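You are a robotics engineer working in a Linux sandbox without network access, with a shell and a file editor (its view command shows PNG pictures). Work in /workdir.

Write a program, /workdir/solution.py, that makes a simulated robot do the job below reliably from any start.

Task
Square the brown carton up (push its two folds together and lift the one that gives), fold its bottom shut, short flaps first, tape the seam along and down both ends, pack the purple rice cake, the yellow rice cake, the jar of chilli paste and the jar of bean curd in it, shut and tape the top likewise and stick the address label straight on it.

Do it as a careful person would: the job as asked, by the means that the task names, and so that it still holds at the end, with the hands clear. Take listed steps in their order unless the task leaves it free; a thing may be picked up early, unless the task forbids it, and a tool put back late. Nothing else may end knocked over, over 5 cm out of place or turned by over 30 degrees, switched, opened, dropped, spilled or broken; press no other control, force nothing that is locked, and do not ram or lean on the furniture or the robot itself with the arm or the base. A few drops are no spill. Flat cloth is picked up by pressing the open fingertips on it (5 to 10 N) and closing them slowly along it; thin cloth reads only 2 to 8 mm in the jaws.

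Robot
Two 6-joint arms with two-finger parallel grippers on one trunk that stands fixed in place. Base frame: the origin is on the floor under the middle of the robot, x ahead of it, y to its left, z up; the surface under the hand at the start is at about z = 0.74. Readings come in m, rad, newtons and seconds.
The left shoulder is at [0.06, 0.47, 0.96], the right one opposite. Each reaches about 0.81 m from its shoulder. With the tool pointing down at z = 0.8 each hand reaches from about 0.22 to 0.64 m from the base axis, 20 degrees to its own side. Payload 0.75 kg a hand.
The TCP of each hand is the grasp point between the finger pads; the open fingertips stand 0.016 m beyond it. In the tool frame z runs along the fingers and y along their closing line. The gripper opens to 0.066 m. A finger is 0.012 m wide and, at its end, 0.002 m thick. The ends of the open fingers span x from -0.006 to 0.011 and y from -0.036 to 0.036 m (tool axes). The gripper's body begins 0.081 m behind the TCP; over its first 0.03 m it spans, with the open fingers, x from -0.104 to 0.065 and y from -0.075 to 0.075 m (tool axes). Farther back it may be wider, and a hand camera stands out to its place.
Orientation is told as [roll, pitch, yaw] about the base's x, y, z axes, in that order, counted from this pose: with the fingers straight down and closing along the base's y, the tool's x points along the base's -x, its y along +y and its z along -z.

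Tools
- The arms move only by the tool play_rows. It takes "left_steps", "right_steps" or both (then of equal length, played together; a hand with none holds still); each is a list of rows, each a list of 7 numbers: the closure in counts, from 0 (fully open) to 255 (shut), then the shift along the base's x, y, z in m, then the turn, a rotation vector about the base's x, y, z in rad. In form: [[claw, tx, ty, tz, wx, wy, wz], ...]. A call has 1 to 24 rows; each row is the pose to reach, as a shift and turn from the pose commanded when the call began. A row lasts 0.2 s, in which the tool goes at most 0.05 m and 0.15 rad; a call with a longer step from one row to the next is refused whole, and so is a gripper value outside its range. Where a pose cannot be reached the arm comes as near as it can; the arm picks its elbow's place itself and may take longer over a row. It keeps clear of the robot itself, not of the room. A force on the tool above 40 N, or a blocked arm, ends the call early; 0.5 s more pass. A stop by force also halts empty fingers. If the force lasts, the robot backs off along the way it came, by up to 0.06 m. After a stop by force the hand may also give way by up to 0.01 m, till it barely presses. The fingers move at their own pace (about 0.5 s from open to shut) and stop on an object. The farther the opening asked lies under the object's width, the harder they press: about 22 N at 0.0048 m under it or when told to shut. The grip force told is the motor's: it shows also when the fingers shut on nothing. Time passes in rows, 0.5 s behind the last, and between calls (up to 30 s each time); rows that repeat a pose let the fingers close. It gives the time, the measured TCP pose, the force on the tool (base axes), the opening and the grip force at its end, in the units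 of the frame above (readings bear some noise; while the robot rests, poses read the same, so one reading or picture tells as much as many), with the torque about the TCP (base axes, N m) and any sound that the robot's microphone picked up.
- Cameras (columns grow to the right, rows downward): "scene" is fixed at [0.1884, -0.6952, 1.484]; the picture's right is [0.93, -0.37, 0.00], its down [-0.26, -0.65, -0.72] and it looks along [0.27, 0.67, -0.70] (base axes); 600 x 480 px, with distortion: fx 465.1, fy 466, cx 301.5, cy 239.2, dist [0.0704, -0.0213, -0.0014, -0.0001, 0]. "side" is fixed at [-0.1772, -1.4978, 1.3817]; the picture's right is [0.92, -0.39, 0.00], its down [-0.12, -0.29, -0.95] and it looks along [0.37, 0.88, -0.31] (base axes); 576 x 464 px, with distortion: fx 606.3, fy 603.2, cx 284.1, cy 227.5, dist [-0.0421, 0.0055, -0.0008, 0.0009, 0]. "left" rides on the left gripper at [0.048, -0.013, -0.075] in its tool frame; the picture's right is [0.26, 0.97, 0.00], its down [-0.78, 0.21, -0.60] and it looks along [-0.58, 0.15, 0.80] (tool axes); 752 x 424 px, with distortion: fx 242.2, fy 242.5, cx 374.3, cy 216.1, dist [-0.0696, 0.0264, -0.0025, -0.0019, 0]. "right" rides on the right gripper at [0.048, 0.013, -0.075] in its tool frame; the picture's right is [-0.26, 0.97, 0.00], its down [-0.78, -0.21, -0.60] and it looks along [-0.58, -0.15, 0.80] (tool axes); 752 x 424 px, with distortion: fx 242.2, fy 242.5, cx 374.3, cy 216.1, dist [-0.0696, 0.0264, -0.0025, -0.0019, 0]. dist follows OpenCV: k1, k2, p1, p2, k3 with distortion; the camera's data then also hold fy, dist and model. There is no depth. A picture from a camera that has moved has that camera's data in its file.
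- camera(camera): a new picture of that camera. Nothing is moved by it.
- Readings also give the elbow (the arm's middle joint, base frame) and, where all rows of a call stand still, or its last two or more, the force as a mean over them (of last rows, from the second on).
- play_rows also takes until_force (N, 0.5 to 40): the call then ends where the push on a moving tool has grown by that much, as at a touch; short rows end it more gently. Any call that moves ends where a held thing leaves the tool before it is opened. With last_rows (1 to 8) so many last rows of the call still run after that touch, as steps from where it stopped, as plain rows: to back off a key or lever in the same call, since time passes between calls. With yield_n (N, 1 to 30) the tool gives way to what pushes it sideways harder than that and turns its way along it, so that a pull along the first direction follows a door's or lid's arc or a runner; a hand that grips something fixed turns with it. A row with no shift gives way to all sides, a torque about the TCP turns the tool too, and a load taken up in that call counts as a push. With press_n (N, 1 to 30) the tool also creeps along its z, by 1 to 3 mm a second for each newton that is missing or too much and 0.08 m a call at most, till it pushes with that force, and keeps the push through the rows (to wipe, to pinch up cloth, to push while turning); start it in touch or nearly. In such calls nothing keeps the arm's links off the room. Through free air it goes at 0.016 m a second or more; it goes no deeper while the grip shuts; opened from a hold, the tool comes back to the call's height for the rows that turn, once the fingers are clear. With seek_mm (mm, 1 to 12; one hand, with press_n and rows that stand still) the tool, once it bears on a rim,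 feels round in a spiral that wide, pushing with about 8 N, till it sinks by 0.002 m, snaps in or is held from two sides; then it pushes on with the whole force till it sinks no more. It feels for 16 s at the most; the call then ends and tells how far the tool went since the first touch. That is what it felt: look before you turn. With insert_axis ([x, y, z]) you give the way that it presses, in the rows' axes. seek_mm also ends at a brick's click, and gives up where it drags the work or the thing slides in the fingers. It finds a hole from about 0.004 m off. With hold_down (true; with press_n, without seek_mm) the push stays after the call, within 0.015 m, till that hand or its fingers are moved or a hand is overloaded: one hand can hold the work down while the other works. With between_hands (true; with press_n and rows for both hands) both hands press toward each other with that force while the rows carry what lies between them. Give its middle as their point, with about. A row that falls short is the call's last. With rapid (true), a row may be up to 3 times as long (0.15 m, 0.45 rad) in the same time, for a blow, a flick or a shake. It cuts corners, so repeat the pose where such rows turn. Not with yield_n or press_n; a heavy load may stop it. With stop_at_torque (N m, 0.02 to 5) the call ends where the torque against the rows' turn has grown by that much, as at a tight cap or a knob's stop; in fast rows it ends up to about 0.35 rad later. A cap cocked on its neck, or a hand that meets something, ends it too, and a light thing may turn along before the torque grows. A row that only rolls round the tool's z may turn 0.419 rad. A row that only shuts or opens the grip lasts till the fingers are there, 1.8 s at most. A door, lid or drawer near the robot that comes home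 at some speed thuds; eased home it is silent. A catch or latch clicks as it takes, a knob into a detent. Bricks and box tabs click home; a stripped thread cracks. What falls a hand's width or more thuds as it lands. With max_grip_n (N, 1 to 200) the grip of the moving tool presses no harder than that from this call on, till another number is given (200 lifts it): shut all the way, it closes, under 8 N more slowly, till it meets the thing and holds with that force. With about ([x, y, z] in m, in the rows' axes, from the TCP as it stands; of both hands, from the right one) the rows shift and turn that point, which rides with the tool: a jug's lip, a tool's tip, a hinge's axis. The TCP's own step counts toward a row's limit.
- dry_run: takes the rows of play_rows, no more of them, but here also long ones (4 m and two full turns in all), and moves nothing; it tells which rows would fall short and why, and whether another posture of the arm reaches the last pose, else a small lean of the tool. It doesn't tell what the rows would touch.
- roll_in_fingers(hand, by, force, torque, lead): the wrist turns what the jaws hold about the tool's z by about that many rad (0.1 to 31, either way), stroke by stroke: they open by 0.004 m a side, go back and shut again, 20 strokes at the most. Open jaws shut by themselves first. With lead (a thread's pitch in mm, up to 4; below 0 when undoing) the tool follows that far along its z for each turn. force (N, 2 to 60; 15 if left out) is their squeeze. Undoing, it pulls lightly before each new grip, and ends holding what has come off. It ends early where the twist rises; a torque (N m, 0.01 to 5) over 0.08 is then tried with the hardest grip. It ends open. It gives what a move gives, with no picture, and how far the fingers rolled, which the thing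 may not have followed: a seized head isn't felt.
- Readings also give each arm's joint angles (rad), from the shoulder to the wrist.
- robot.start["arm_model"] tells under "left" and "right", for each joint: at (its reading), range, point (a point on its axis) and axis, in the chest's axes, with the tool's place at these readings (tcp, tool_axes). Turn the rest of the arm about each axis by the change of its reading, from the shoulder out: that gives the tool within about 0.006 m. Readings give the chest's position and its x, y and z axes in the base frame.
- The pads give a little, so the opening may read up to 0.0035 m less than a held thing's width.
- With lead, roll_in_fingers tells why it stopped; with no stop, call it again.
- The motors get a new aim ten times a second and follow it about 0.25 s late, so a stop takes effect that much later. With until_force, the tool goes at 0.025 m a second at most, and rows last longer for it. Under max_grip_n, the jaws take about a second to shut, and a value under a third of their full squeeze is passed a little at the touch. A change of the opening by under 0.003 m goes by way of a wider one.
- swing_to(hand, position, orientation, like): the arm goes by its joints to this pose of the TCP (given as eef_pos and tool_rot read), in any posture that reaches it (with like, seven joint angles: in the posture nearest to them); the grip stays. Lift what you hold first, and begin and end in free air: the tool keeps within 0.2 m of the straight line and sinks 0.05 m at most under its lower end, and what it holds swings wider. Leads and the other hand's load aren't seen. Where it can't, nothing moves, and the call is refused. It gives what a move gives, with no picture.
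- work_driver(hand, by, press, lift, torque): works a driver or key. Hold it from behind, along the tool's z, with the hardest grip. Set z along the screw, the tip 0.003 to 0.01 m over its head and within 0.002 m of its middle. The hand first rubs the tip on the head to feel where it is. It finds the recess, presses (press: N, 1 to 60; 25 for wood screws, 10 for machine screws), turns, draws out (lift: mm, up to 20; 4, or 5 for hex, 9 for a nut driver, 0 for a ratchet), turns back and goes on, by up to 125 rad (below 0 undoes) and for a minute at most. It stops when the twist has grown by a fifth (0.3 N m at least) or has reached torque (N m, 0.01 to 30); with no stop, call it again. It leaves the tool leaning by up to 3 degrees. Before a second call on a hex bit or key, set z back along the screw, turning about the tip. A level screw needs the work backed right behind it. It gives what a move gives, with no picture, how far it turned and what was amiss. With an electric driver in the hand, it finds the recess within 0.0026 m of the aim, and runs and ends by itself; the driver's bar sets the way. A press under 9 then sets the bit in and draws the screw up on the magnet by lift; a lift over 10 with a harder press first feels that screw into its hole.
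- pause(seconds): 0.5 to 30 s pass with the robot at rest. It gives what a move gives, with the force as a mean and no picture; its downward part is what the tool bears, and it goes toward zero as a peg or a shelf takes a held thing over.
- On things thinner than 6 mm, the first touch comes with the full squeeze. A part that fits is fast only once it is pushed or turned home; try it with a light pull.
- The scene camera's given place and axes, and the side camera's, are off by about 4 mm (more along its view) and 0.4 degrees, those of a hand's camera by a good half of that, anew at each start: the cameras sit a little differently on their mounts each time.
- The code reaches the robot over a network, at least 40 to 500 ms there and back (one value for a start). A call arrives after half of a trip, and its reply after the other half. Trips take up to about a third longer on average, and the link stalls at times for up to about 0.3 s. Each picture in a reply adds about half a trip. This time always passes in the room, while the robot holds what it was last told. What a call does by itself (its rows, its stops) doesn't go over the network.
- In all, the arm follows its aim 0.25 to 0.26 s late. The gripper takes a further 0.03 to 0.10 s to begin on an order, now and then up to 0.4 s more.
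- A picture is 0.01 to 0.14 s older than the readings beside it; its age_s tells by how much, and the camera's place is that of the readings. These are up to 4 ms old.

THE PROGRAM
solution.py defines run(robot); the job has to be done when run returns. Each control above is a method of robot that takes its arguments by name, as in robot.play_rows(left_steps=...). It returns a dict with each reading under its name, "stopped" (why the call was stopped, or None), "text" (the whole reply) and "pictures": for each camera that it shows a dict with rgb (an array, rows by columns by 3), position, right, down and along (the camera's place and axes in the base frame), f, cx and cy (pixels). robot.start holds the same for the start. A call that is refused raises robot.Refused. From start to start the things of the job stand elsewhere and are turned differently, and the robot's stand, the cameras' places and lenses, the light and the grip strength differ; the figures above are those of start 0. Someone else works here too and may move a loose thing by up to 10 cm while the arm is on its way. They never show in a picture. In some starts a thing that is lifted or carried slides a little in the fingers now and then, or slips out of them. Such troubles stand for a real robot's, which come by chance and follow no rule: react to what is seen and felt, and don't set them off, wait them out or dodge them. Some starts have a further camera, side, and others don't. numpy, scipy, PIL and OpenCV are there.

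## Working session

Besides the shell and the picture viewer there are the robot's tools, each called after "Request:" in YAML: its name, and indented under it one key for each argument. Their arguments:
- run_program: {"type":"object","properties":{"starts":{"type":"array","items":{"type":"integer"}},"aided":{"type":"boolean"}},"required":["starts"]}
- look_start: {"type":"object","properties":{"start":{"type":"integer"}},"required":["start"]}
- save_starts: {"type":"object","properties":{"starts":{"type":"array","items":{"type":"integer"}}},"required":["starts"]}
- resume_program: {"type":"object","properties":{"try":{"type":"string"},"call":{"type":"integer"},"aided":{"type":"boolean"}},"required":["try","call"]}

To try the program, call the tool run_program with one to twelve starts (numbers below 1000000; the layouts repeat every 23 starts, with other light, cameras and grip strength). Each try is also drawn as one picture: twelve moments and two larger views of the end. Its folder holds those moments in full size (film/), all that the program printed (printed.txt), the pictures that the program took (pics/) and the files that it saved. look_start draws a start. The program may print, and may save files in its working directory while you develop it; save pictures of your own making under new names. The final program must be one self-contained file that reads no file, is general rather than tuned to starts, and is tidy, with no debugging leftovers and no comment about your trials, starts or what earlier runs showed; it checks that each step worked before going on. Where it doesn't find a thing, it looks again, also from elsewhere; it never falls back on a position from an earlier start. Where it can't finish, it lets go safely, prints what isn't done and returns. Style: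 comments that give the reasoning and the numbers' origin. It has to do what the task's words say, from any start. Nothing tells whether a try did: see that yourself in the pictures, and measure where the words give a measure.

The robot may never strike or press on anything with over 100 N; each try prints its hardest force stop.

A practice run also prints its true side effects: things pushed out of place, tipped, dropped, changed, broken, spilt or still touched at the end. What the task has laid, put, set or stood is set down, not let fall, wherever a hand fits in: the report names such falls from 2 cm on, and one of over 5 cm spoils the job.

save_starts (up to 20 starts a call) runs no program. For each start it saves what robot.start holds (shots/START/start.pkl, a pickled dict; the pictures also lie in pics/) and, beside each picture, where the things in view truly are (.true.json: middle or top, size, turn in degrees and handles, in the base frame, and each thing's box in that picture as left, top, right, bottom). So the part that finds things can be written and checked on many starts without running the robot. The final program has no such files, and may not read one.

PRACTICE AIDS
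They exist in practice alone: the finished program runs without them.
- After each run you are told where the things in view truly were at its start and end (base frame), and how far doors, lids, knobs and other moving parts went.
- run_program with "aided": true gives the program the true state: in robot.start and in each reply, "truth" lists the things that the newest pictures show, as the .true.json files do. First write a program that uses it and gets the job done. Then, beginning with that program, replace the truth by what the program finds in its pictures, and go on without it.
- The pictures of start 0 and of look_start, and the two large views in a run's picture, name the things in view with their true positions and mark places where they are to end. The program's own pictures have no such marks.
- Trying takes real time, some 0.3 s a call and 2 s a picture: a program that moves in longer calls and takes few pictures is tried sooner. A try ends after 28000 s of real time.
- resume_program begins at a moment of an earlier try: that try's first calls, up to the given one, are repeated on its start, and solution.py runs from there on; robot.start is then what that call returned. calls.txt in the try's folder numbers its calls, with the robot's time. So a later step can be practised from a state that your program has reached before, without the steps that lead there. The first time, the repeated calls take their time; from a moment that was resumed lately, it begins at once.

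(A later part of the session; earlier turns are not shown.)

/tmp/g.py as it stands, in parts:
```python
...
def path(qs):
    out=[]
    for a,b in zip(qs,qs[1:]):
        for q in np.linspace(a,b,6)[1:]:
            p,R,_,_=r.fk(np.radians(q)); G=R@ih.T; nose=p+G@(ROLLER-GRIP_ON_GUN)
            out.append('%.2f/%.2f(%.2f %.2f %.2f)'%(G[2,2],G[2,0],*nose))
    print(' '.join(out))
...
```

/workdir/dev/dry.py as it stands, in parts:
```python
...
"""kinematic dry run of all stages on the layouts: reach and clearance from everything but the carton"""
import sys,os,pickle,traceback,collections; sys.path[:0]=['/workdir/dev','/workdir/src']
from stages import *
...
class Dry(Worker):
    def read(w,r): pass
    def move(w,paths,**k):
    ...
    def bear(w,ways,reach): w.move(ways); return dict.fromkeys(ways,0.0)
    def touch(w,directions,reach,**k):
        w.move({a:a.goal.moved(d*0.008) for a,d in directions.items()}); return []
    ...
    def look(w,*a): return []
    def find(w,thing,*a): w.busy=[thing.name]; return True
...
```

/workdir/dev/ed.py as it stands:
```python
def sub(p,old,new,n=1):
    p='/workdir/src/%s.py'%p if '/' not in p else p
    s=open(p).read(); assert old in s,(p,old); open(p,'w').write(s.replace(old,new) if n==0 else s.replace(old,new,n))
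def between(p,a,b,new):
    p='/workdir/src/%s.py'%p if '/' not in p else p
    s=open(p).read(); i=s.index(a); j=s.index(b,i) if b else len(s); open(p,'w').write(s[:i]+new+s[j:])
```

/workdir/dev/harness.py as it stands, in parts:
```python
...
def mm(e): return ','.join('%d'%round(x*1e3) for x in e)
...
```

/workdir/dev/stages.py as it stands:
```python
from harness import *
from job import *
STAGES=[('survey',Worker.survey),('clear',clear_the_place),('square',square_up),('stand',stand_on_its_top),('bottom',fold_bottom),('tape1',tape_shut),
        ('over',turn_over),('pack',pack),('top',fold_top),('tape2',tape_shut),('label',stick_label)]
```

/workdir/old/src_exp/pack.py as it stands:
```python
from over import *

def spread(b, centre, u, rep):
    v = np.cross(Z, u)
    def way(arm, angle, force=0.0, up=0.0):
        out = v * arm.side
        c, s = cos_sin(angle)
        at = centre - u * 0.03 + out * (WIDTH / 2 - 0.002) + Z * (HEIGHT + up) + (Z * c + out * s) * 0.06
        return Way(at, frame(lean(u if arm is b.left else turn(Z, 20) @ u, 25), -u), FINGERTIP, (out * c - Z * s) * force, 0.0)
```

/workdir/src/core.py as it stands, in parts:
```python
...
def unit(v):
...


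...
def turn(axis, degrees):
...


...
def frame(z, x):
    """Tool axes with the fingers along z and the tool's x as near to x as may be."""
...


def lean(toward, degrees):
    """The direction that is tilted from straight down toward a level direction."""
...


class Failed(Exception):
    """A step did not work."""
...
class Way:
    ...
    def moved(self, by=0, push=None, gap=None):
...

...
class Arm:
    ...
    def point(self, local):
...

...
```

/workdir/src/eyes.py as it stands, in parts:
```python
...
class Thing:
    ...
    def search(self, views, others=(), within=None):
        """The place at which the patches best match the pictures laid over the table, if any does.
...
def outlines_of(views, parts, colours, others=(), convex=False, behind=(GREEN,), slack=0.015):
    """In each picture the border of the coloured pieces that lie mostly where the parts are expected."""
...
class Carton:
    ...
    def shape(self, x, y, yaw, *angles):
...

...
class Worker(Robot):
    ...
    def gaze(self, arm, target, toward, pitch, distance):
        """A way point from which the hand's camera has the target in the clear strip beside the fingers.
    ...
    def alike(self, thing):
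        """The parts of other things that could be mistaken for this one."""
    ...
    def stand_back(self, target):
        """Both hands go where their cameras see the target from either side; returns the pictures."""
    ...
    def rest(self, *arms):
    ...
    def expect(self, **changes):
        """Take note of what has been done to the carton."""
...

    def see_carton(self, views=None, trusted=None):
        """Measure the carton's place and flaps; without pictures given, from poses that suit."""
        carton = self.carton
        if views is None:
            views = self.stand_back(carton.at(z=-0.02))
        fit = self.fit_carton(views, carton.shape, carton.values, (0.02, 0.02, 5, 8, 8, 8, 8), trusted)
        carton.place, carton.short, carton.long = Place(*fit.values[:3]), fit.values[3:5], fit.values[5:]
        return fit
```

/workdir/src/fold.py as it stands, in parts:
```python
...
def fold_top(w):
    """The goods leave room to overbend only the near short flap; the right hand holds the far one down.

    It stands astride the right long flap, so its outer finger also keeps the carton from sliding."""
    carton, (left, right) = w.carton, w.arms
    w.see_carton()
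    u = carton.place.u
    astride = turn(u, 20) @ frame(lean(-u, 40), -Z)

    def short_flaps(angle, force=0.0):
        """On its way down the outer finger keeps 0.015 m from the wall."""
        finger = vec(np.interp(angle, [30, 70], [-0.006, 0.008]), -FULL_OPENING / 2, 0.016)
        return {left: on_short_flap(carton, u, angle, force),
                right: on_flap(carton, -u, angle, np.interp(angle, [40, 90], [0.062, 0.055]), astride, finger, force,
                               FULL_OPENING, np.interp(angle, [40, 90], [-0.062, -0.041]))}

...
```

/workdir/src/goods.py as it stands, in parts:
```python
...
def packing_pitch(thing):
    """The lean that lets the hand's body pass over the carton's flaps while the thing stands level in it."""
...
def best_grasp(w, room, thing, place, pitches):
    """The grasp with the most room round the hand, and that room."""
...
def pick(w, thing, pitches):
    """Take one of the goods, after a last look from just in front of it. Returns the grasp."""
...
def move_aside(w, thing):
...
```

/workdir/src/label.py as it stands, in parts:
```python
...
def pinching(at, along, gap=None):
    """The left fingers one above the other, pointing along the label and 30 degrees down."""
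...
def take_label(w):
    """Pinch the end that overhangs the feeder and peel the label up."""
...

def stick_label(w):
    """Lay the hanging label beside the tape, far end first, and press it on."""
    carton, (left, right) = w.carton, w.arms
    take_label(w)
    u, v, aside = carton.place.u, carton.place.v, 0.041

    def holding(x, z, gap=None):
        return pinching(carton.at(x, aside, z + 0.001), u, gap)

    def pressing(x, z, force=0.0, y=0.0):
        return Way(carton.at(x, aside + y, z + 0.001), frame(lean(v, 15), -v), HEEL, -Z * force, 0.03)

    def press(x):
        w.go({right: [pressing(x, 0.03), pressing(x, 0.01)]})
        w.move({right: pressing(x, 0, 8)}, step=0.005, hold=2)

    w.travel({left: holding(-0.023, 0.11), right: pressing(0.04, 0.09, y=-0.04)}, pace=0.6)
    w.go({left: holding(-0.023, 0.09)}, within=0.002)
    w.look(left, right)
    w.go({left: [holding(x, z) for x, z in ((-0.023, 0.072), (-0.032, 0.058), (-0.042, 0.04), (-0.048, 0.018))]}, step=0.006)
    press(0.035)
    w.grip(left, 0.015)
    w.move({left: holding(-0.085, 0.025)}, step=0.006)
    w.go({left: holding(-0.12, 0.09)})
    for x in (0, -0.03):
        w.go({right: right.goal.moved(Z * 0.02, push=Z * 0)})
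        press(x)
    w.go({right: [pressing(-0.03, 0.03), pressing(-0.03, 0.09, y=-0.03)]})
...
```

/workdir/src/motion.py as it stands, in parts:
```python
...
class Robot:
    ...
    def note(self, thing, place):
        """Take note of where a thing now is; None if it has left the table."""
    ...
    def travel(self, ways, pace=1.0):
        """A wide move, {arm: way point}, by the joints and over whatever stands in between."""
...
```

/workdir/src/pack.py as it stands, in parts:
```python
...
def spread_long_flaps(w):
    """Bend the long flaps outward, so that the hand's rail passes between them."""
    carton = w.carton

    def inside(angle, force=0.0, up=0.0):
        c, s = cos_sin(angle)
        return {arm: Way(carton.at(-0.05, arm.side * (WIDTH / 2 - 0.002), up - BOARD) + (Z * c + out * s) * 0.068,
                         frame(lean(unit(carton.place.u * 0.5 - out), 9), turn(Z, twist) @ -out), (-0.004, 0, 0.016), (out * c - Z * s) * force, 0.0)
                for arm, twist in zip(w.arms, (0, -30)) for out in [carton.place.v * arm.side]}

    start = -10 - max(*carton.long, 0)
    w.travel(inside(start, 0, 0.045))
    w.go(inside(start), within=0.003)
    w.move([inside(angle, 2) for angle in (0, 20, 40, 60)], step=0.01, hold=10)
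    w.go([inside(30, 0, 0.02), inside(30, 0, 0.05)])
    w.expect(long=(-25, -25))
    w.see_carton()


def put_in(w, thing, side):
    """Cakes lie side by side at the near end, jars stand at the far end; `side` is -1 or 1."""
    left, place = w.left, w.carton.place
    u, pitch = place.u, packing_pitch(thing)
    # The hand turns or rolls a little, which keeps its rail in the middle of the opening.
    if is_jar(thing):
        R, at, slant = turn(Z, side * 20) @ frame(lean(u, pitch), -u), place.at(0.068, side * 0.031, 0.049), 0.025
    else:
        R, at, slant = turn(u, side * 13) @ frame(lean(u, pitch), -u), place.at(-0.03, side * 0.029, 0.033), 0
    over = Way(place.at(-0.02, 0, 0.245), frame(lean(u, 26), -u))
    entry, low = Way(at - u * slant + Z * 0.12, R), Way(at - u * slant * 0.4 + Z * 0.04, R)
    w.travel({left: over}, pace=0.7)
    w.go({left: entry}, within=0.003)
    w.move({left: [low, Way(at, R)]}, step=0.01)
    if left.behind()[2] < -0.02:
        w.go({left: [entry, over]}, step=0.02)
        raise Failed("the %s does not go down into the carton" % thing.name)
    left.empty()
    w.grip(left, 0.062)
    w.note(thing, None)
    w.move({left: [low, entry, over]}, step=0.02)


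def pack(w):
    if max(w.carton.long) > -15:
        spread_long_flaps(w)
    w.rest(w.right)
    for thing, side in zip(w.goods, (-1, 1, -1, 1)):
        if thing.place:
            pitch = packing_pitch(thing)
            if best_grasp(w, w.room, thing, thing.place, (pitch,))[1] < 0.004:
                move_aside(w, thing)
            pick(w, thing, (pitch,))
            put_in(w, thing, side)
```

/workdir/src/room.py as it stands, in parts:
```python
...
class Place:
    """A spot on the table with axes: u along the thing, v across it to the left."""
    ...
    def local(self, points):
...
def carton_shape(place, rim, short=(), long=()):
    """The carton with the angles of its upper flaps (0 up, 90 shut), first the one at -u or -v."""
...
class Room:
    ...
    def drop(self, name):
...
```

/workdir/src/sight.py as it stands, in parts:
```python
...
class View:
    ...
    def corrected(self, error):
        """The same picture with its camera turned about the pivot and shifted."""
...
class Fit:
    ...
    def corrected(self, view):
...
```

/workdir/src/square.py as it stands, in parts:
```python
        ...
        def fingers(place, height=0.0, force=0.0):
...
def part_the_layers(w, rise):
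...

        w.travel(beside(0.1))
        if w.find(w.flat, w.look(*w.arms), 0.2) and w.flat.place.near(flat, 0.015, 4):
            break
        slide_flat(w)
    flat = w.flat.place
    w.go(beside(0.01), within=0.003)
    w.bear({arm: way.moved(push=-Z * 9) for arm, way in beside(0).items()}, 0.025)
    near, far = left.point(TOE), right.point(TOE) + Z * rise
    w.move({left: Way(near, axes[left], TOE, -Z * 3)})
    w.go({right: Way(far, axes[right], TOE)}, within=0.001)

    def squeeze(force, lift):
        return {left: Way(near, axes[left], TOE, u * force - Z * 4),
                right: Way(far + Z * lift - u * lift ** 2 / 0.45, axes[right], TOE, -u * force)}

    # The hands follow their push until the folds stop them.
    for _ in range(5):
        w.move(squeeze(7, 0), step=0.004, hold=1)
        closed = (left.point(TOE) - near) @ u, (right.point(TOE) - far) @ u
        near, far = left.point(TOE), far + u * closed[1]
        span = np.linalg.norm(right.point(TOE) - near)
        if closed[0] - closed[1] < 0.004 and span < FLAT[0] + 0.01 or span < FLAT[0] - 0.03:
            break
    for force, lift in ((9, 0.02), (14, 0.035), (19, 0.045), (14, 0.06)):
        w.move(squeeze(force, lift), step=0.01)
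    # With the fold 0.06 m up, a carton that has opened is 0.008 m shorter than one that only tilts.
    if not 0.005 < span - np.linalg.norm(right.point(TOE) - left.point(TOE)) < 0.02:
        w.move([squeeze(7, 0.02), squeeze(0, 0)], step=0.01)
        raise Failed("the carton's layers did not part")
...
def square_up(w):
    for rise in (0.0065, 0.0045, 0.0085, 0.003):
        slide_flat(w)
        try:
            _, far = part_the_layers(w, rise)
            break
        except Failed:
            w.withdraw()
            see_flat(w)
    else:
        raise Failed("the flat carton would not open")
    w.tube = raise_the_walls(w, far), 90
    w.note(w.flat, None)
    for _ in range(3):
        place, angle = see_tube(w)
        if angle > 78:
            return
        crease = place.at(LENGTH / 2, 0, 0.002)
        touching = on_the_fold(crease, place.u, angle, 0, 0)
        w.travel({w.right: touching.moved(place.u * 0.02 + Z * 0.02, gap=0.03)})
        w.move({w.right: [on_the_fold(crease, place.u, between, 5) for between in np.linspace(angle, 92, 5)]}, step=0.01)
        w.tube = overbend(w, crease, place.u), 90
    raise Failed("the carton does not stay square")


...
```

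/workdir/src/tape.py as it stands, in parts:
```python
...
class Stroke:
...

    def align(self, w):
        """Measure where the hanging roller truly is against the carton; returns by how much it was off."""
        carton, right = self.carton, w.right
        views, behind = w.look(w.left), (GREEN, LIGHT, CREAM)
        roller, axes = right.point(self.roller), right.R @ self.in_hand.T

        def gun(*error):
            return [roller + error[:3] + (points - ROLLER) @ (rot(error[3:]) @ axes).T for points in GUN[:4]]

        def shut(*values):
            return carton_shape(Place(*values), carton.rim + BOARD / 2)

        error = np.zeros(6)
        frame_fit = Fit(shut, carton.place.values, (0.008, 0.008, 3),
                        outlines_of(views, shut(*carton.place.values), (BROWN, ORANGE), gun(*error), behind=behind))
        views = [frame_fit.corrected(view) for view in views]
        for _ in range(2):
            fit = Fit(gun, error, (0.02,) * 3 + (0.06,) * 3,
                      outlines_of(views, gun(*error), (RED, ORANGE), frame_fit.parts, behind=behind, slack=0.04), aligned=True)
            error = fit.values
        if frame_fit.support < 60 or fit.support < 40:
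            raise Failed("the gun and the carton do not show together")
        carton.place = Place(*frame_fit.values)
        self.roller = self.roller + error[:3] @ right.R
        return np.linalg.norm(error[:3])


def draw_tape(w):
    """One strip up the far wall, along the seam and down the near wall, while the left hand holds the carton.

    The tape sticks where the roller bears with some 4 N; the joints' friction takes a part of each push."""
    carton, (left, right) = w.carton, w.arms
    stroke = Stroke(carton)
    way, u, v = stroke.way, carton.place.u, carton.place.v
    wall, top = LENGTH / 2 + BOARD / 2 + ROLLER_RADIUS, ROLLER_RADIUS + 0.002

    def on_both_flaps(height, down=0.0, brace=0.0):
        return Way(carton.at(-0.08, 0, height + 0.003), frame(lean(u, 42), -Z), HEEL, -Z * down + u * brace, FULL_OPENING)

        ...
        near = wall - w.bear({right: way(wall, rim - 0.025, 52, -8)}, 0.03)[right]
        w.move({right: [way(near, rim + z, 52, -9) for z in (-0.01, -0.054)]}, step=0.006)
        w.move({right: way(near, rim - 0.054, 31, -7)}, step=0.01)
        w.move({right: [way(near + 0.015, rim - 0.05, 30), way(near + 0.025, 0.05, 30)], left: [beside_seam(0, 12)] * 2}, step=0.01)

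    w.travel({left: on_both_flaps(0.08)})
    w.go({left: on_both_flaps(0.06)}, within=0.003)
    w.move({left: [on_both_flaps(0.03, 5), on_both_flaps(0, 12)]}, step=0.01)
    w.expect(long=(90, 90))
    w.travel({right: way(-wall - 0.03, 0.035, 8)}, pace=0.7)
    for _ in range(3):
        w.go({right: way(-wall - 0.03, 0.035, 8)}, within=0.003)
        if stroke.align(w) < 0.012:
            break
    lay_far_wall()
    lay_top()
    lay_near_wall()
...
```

View /workdir/pics/t.png

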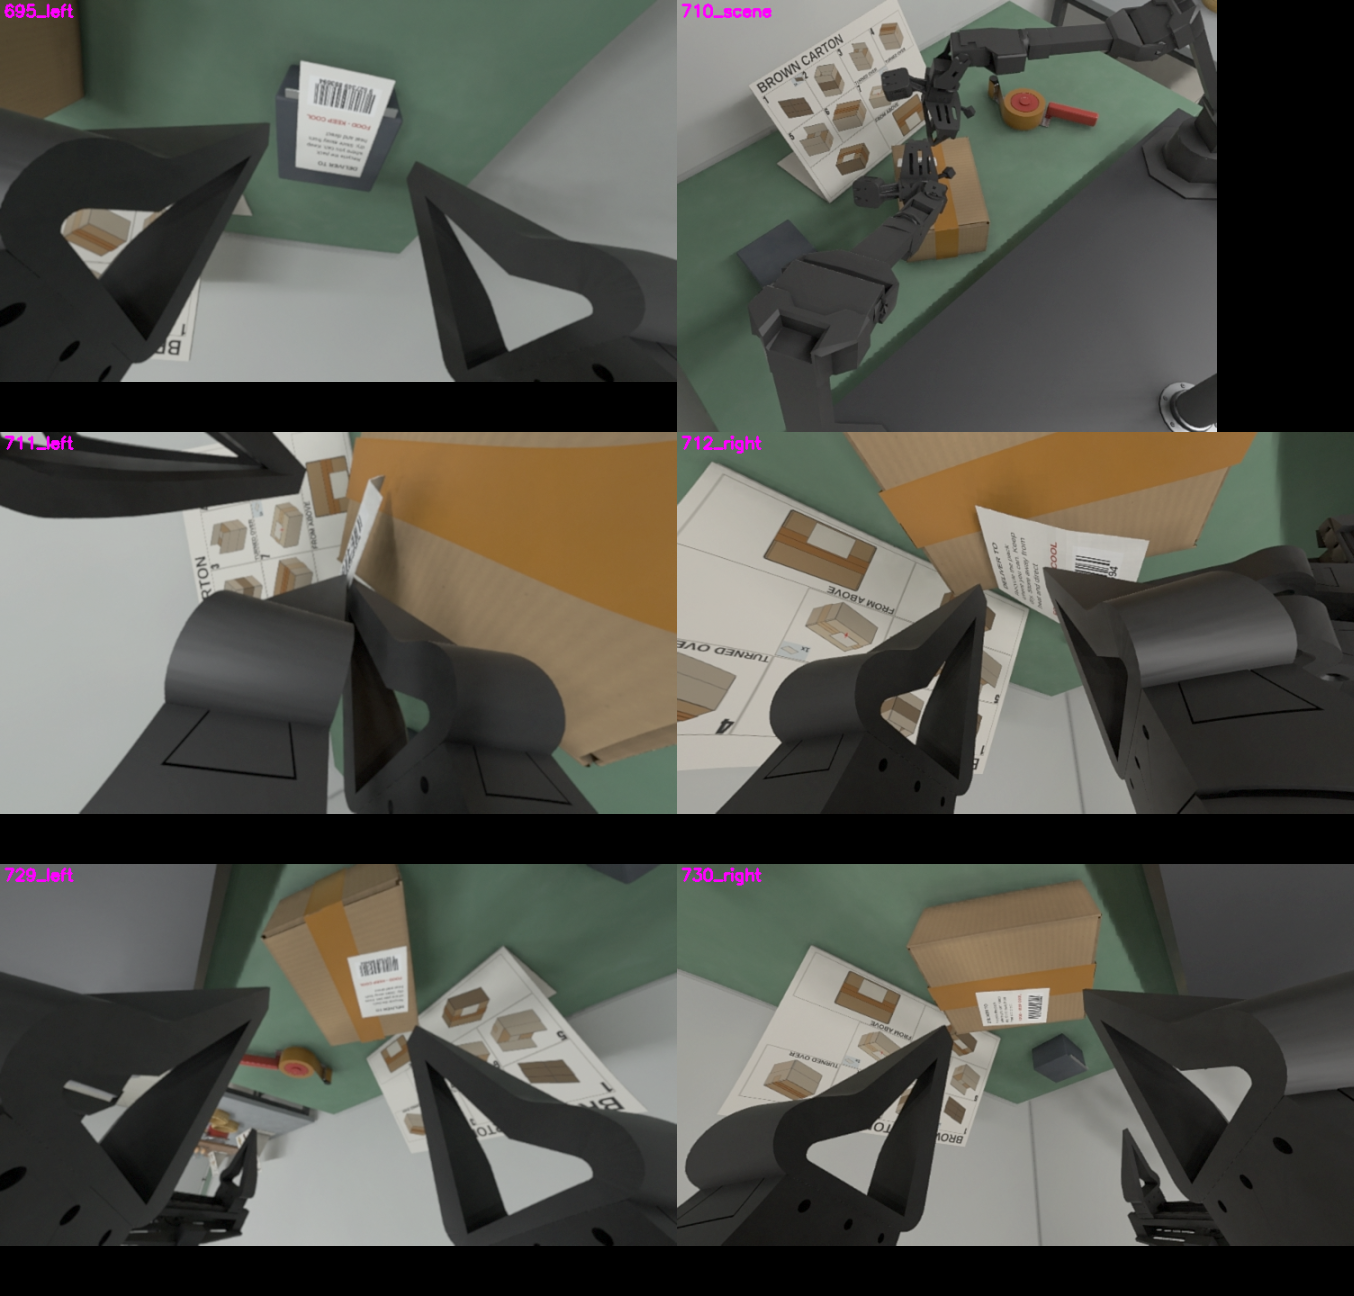

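```bash
cd /workdir
cat > /tmp/e1.py <<'E'
import sys; sys.path.insert(0,'/workdir/dev')
from ed import *
# crack
between('square',"    near, far = left.point(TOE), right.point(TOE) + Z * rise","    def squeeze(force, lift):",
'''    near, far = left.point(TOE) + u * 0.013, right.point(TOE) - u * 0.013 + Z * rise
    w.move({left: Way(near, axes[left], TOE, -Z * 4), right: Way(far, axes[right], TOE)}, step=0.005)
    w.go({right: right.goal}, within=0.0012)

''')
sub('square',"        near, far = left.point(TOE), far + u * closed[1]","        near, far = near + u * closed[0], far + u * closed[1]")
sub('square',"span = np.linalg.norm(right.point(TOE) - near)","span = np.linalg.norm(right.point(TOE) - left.point(TOE))")
sub('square',"(0.0065, 0.0045, 0.0085, 0.003)","(0.0035, 0.002, 0.005, 0.003)")
# carton alignment
sub('eyes',"    def see_carton(self, views=None, trusted=None):",'''    def align_on_carton(self, views, hidden, behind=(GREEN,)):
        """The pictures with their cameras set right by the outline of the shut carton, of which a part is hidden."""
        def shut(*values):
            return carton_shape(Place(*values), self.carton.rim + BOARD / 2)

        guess = self.carton.place.values
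        fit = Fit(shut, guess, (0.008, 0.008, 3), outlines_of(views, shut(*guess), (BROWN, ORANGE), hidden, behind=behind))
        if fit.support < 60:
            raise Failed("the carton does not show")
        self.expect(place=Place(*fit.values))
        return [fit.corrected(view) for view in views]

    def see_carton(self, views=None, trusted=None):''')
between('tape',"    def align(self, w):","def draw_tape(w):",'''    def align(self, w):
        """Measure where the hanging roller truly is against the carton; returns by how much it was off."""
        right, behind = w.right, (GREEN, LIGHT, CREAM)
        roller, axes, seam = right.point(self.roller), right.R @ self.in_hand.T, self.carton.place.axes

        def gun(*error):
            return [roller + seam @ error[:3] + (points - ROLLER) @ (rot(error[3:]) @ axes).T for points in GUN[:4]]

        error = np.zeros(6)
        views = w.align_on_carton(w.look(w.left), gun(*error), behind)
        box = carton_shape(self.carton.place, self.carton.rim + BOARD / 2)
        for _ in range(2):
            fit = Fit(gun, np.zeros(6), (0.008, 0.02, 0.015) + (0.06,) * 3,
                      outlines_of(views, gun(*error), (RED, ORANGE), box, behind=behind, slack=0.04), aligned=True)
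            error = fit.values
        if fit.support < 40:
            raise Failed("the gun does not show")
        # The cameras may all look along the seam, so that direction is left to the touch.
        self.roller = self.roller + seam[:, 1:] @ error[1:3] @ right.R
        return np.linalg.norm(error[1:3])


''')
between('tape',"    def on_both_flaps(height, down=0.0, brace=0.0):","    w.expect(long=(90, 90))",'''    def on_both_flaps(height):
        return Way(carton.at(-0.08, 0, height + 0.003), frame(lean(u, 42), -Z), HEEL, gap=FULL_OPENING)

    def beside_seam(height):
        return Way(carton.at(0.02, 0.055, height + 0.003), frame(lean(unit(u * 0.6 - v), 36), Z), TOE, gap=FULL_OPENING)

    def holding(brace=0.0):
        """The left hand's push, with a part against that of the roller."""
        return u * brace - Z * 12

    def lay_far_wall():
        w.go({right: [way(-wall - 0.028, -0.01, 0), way(-wall - 0.022, -0.05, -15)]}, within=0.003)
        w.move({left: left.goal.moved(push=holding(4))})
        far = w.bear({right: way(-wall, -0.05, -15, 8)}, 0.04)[right] - wall
        w.move({right: [way(far, -0.004, -10, 8), way(far, 0.022, -5, 7)]}, step=0.007)
        w.move({right: way(far, 0.04, 5), left: left.goal.moved(push=holding())}, step=0.01)

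    def lay_top():
        """The gun stays upright over its roller, so that the push does not twist it in the fingers."""
        w.go({right: way(-0.095, 0.035, 12)})
        level = top - w.bear({right: way(-0.095, top, 12, 0, 11)}, 0.03)[right]
        w.move({right: [way(-0.116, level, 12, 0, 11), way(-0.065, level, 14, 1, 11)]}, step=0.008)
        w.go({left: [on_both_flaps(0.03), on_both_flaps(0.05).moved(v * 0.15)]})
        w.move({right: way(0.075, level, 18, 1, 11)}, step=0.01)
        w.travel({left: beside_seam(0.05).moved(v * 0.05)})
        w.go({left: beside_seam(0.02)})
        w.bear({left: beside_seam(0).moved(push=holding())}, 0.025)
        w.move({right: [way(0.114, level, 20, 1, 11), way(0.1, level + 0.015, 22)]}, step=0.008)

    def lay_near_wall():
        """The handle leads far, so that the roll clears the rim; tipping the gun back onto its blade cuts the tape.

        Under the push the roller lies up to 0.025 m lower than it reads, so it first rolls up until it is surely past the rim."""
        w.go({right: way(0.075, top + 0.025, 52)})
        rim = -w.bear({right: way(0.075, top, 52, 0, 7)}, 0.035)[right]
        w.move({right: [way(0.075, rim + top + 0.012, 52), way(wall + 0.022, rim + top + 0.006, 52), way(wall + 0.022, rim - 0.015, 52)]},
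               step=0.012)
        w.move({left: left.goal.moved(push=holding(-3))})
        near = wall - w.bear({right: way(wall, rim - 0.015, 52, -8)}, 0.04)[right]
        w.move({right: [way(near, rim + 0.02, 52, -8), way(near + 0.015, rim + 0.025, 52), way(near + 0.015, rim - 0.015, 52)]}, step=0.007)
        w.move({right: [way(near, rim + z, 52, -9) for z in (-0.015, -0.05)]}, step=0.006)
        w.move({right: way(near, rim - 0.048, 31, -7)}, step=0.01)
        w.move({right: [way(near + 0.015, rim - 0.045, 30), way(near + 0.025, 0.05, 30)]}, step=0.01)

    w.travel({left: on_both_flaps(0.08)})
    w.go({left: on_both_flaps(0.06)}, within=0.003)
    w.move({left: on_both_flaps(0.03).moved(push=-Z * 5)}, step=0.01)
    w.bear({left: on_both_flaps(0).moved(push=holding())}, 0.02)
''')
# label
between('label',"def stick_label(w):","    def pressing(x, z, force=0.0, y=0.0):",'''def see_label(w, shape, spread, views):
    """Fit the label against the shut carton; None if it does not show."""
    values = np.zeros(len(spread))
    views = w.align_on_carton(views, shape(*values))
    for _ in range(2):
        fit = Fit(shape, 0 * values, spread, outlines_of(views, shape(*values), (LIGHT,), (), True, (BROWN, ORANGE, GREEN), 0.02), aligned=True)
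        values = fit.values
    return values if fit.support > 40 and fit.agreement > 0.6 else None


def stick_label(w):
    """Lay the hanging label along the middle of the left long flap, far end first, and press it on."""
    carton, (left, right) = w.carton, w.arms
    take_label(w)
    u, v, aside = carton.place.u, carton.place.v, 0.04
    twist, shift = np.eye(3), 0.0

    def holding(x, z, gap=None):
        return Way(carton.at(x, aside + shift, z + 0.001), twist @ pinching(carton.at(), carton.place.u).R, gap=gap)

    def hanging(du, dv, dz, yaw, roll, *droops):
        """The label bends at its thirds; beyond the fingers it droops from their 30 degrees to about 50."""
        axes = carton.place.axes @ turn(Z, yaw) @ turn(X, roll)
        spine = np.cumsum([np.zeros(3)] + [lean(X, 90 - pitch) * LABEL[0] / 3 for pitch in vec(30, 47, 52) + (0, *droops)], axis=0)
        return [carton.at(du - 0.027, aside + dv, dz + 0.103) + np.vstack([spine + Y * side * LABEL[1] / 2 for side in (-1, 1)]) @ axes.T]

    def lying(du, dv, yaw):
        return [carton.place.moved(du, aside + dv, yaw).box(LABEL, z=carton.rim + BOARD / 2)]

''')
between('label',"    w.travel({left: holding(-0.023, 0.11)","    w.go({left: [holding(x, z)",'''    w.travel({left: holding(-0.023, 0.12)}, pace=0.6)
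    w.go({left: holding(-0.023, 0.1)}, within=0.002)
    seen = False
    for toward in (0.8, 0.5, 0.8):
        w.travel({right: w.gaze(right, carton.at(0.01, 0.02, 0.03), v - u * toward, 20, 0.13)})
        error = see_label(w, hanging, (0.008, 0.01, 0.008, 6, 4, 8, 8), w.look(right))
        if error is not None:
            seen, shift, twist = True, shift - error[1], turn(u, -error[4]) @ turn(Z, -error[3]) @ twist
            w.go({left: holding(-0.023, 0.1)}, within=0.002)
            if abs(error[1]) < 0.003 and abs(error[3]) < 2:
                break
    if not seen:
        raise Failed("the label is not in the fingers")
    w.travel({right: pressing(0.04, 0.09, y=-0.04)})
''')
sub('label',"    w.see_carton()\n    w.rest(left, right)",'''    laid = see_label(w, lying, (0.02, 0.01, 8), w.stand_back(carton.at()))
    w.rest(left, right)
    if laid is None:
        raise Failed("the label does not show on the carton")''')
# pack
sub('pack',"    w.note(thing, None)\n","    thing.place = Place(*at[:2], place.yaw)\n")
between('pack',"def pack(w):","ZZZZ" ,'') if 0 else None
s=open('/workdir/src/pack.py').read(); s=s[:s.index("def pack(w):")]+'''def pack(w):
    carton = w.carton

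    def packed(thing):
        return np.all(np.abs(carton.place.local(thing.place.centre)[:2]) < (LENGTH / 2, WIDTH / 2))

    if max(carton.long) > -15:
        spread_long_flaps(w)
    w.rest(w.right)
    for thing, side in zip(w.goods, (-1, 1, -1, 1)):
        if not packed(thing):
            pitch = packing_pitch(thing)
            if best_grasp(w, w.room, thing, thing.place, (pitch,))[1] < 0.004:
                move_aside(w, thing)
            pick(w, thing, (pitch,))
            put_in(w, thing, side)
        w.room.drop(thing.name)
    views = w.stand_back(carton.at())
    w.see_carton(views)
    for thing in w.goods:
        if not thing.search(views, w.alike(thing), 0.06) and w.find(thing, views) and not packed(thing):
            raise Failed("the %s lies outside the carton" % thing.name)
'''
open('/workdir/src/pack.py','w').write(s)
sub('fold',"    carton, (left, right) = w.carton, w.arms\n    w.see_carton()\n    u = carton.place.u\n    astride","    carton, (left, right) = w.carton, w.arms\n    w.see_carton()\n    u = carton.place.u\n    astride")
E
python3 /tmp/e1.py; cat dev/dry.py dev/dryall.sh; cat dev/ed.py
```

```text
#!/usr/bin/env python3
"""kinematic dry run of all stages on the layouts: reach and clearance from everything but the carton"""
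import sys,os,pickle,traceback,collections; sys.path[:0]=['/workdir/dev','/workdir/src']
from stages import *
import harness, square, tape, vis, t_survey
from truth import things
def layout(s):
    f='/workdir/dev/layout_%d.pkl'%s
    if os.path.exists(f): return pickle.load(open(f,'rb'))
    V=vis.start_views(s); T=things(s); views=[V[k] for k in ('scene','left','right')]; P={}; others=[]
    for th in things_of_the_job():
        t=t_survey.true_place(T,th.name)
        if t is None:
            p=th.search(views,flat_shape(Place(*P['flat carton']))+others if th.name=='leaflet' else [])
            t=None if p is None else th.fit(views,p).values if th.colours else p.values
        P[th.name]=t
        if t is not None: others+=th.shape(Place(*t))
    green=blobs(grow(np.any([v.sample(v.shows(GREEN),GRID,False) for v in views],axis=0),-2),1000)
    P['table']=ConvexHull(GRID[np.any(green,axis=0)][:,:2]).equations
    pickle.dump(P,open(f,'wb')); return P
class Fake:
    def __init__(s,n): s.start=pickle.load(open('/workdir/shots/%d/start.pkl'%n,'rb')); s.t=0
    def play_rows(s,**k): s.t+=0.8+0.2*len(k.get('left_steps') or k.get('right_steps')); return dict(stopped=None,text='')
    def pause(s,seconds): s.t+=seconds
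JOLT=float(os.environ.get('JOLT',0)); RNG=np.random.default_rng()
class Dry(Worker):
    def read(w,r): pass
    def move(w,paths,**k):
        paths=listed(paths); fr=[f.name for f in traceback.extract_stack() if f.filename.startswith('/workdir/src') and 'motion' not in f.filename and f.name[0]!='<']
        for a,ways in paths.items():
            for way in ways:
                q=a.nearest(way.p,way.R,a.q_goal)
                if q is None: continue
                for name in w.room.faces:
                    if name in('carton','flat carton') or (fr[-1],name) in (('take_gun','tape gun'),('put_gun_back','tape gun')) or fr[-1] in('pick','set_aside') and name in w.busy: continue
                    r=copy.copy(w.room); r.faces={name:w.room.faces[name]}
                    p,R,places,_=a.fk(q); fin=FINGER_BALLS+vec(0,(way.gap if way.gap is not None else a.gap)/2,0,0); balls=np.vstack([HAND_BALLS,fin,fin*vec(1,-1,1,1),a.carried])
                    d=(r.distance(p+balls[:,:3]@R.T)-balls[:,3]).min(); key=(fr[-1],a.name[0],name.split()[-1] if 'rice' not in name else name[:6]); w.worst[key]=min(w.worst.get(key,1),d)
        ok=Robot.move(w,paths,**k)
        for a in paths:
            a.p,a.R,a.q=a.goal.p,a.goal.R,a.q_goal; a.width=max(a.gap,0.05 if a is w.left else 0.022)
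        return ok
    def bear(w,ways,reach): w.move(ways); return dict.fromkeys(ways,0.0)
    def touch(w,directions,reach,**k):
        w.move({a:a.goal.moved(d*0.008) for a,d in directions.items()}); return []
    def view(w,*a): return None
    def look(w,*a): return []
    def find(w,thing,*a): w.busy=[thing.name]; return True
    def fit_carton(w,views,shape,guess,spread,trusted=None):
        guess=vec(*guess); guess[:3]+=JOLT*RNG.choice([-1,1],3)*vec(0.009,0.009,4.5)*(not np.allclose(guess[:3],getattr(w,'last',0))); w.last=guess[:3].copy()
        f=Fit(shape,guess,spread,[]); w.room.put('carton',f.parts); return f
route=Room.route
def logged(room,arm,way,*a,**k):
    r=route(room,arm,way,*a,**k)
    if room.miss>0.012: NOTES.append('route %s %s %d'%([f.name for f in traceback.extract_stack() if f.filename.startswith('/workdir/src') and 'motion' not in f.filename and f.name[0]!='<'][-1],arm.name[0],room.miss*1e3))
    return r
Room.route=logged
ptl=square.part_the_layers
def part(w,rise):
    try: ptl(w,rise)
    except Failed as e:
        if 'did not part' not in str(e): raise RuntimeError(e)
    f=w.flat.place; w.move({w.left:w.left.goal.moved(f.at(-0.205)-w.left.goal.at)}); return None,f.at(0.205,0,0.006)
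square.part_the_layers=part
tape.Stroke.align=lambda s,w:0
bs=tape.bare_spots
def bare(w):
    o=tape.outlines_of; tape.outlines_of=lambda *a,**k:[]
    try: return bs(w)
    finally: tape.outlines_of=o
tape.bare_spots=bare
import goods
def counted(w,thing,f=goods.move_aside): f(w,thing)
goods.move_aside=counted; import pack as packmod; sys.modules['pack'].move_aside=counted
if __name__=='__main__':
  for s in [int(a) for a in sys.argv[1:]] or range(23):
    P=layout(s); w=Dry(Fake(s)); w.worst={}; w.busy=[]; w.table=P['table']; NOTES=[]
    for k,t in w.things.items():
        if P[k] is not None: w.note(t,Place(*P[k]))
    for name,f in STAGES[1:]:
        try: f(w)
        except Exception as e:
            NOTES.append('FAILED %s %r %s'%(name,e,['%s:%d'%(os.path.basename(f.filename)[:-3],f.lineno) for f in traceback.extract_tb(e.__traceback__)][1:4])); break
    print(s,'t=%.0f'%w.robot.t,'flat %.2f'%w.plan.flat.centre[1],'pack %.3f'%w.plan.packing.centre[1],*NOTES,'|',*['%s/%s/%s %d'%(*k,d*1e3) for k,d in w.worst.items() if d<-0.005],flush=True)
#!/bin/bash
cd /workdir; (python3 dev/dry.py 0 1 2 3 4 5 6 7 8 9 10 > /tmp/d1.txt 2>&1 &  python3 dev/dry.py 11 12 13 14 15 16 17 18 19 20 21 22 > /tmp/d2.txt 2>&1; wait); cat /tmp/d1.txt /tmp/d2.txt | cut -c1-${1:-420}
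def sub(p,old,new,n=1):
    p='/workdir/src/%s.py'%p if '/' not in p else p
    s=open(p).read(); assert old in s,(p,old); open(p,'w').write(s.replace(old,new) if n==0 else s.replace(old,new,n))
def between(p,a,b,new):
    p='/workdir/src/%s.py'%p if '/' not in p else p
    s=open(p).read(); i=s.index(a); j=s.index(b,i) if b else len(s); open(p,'w').write(s[:i]+new+s[j:])
```

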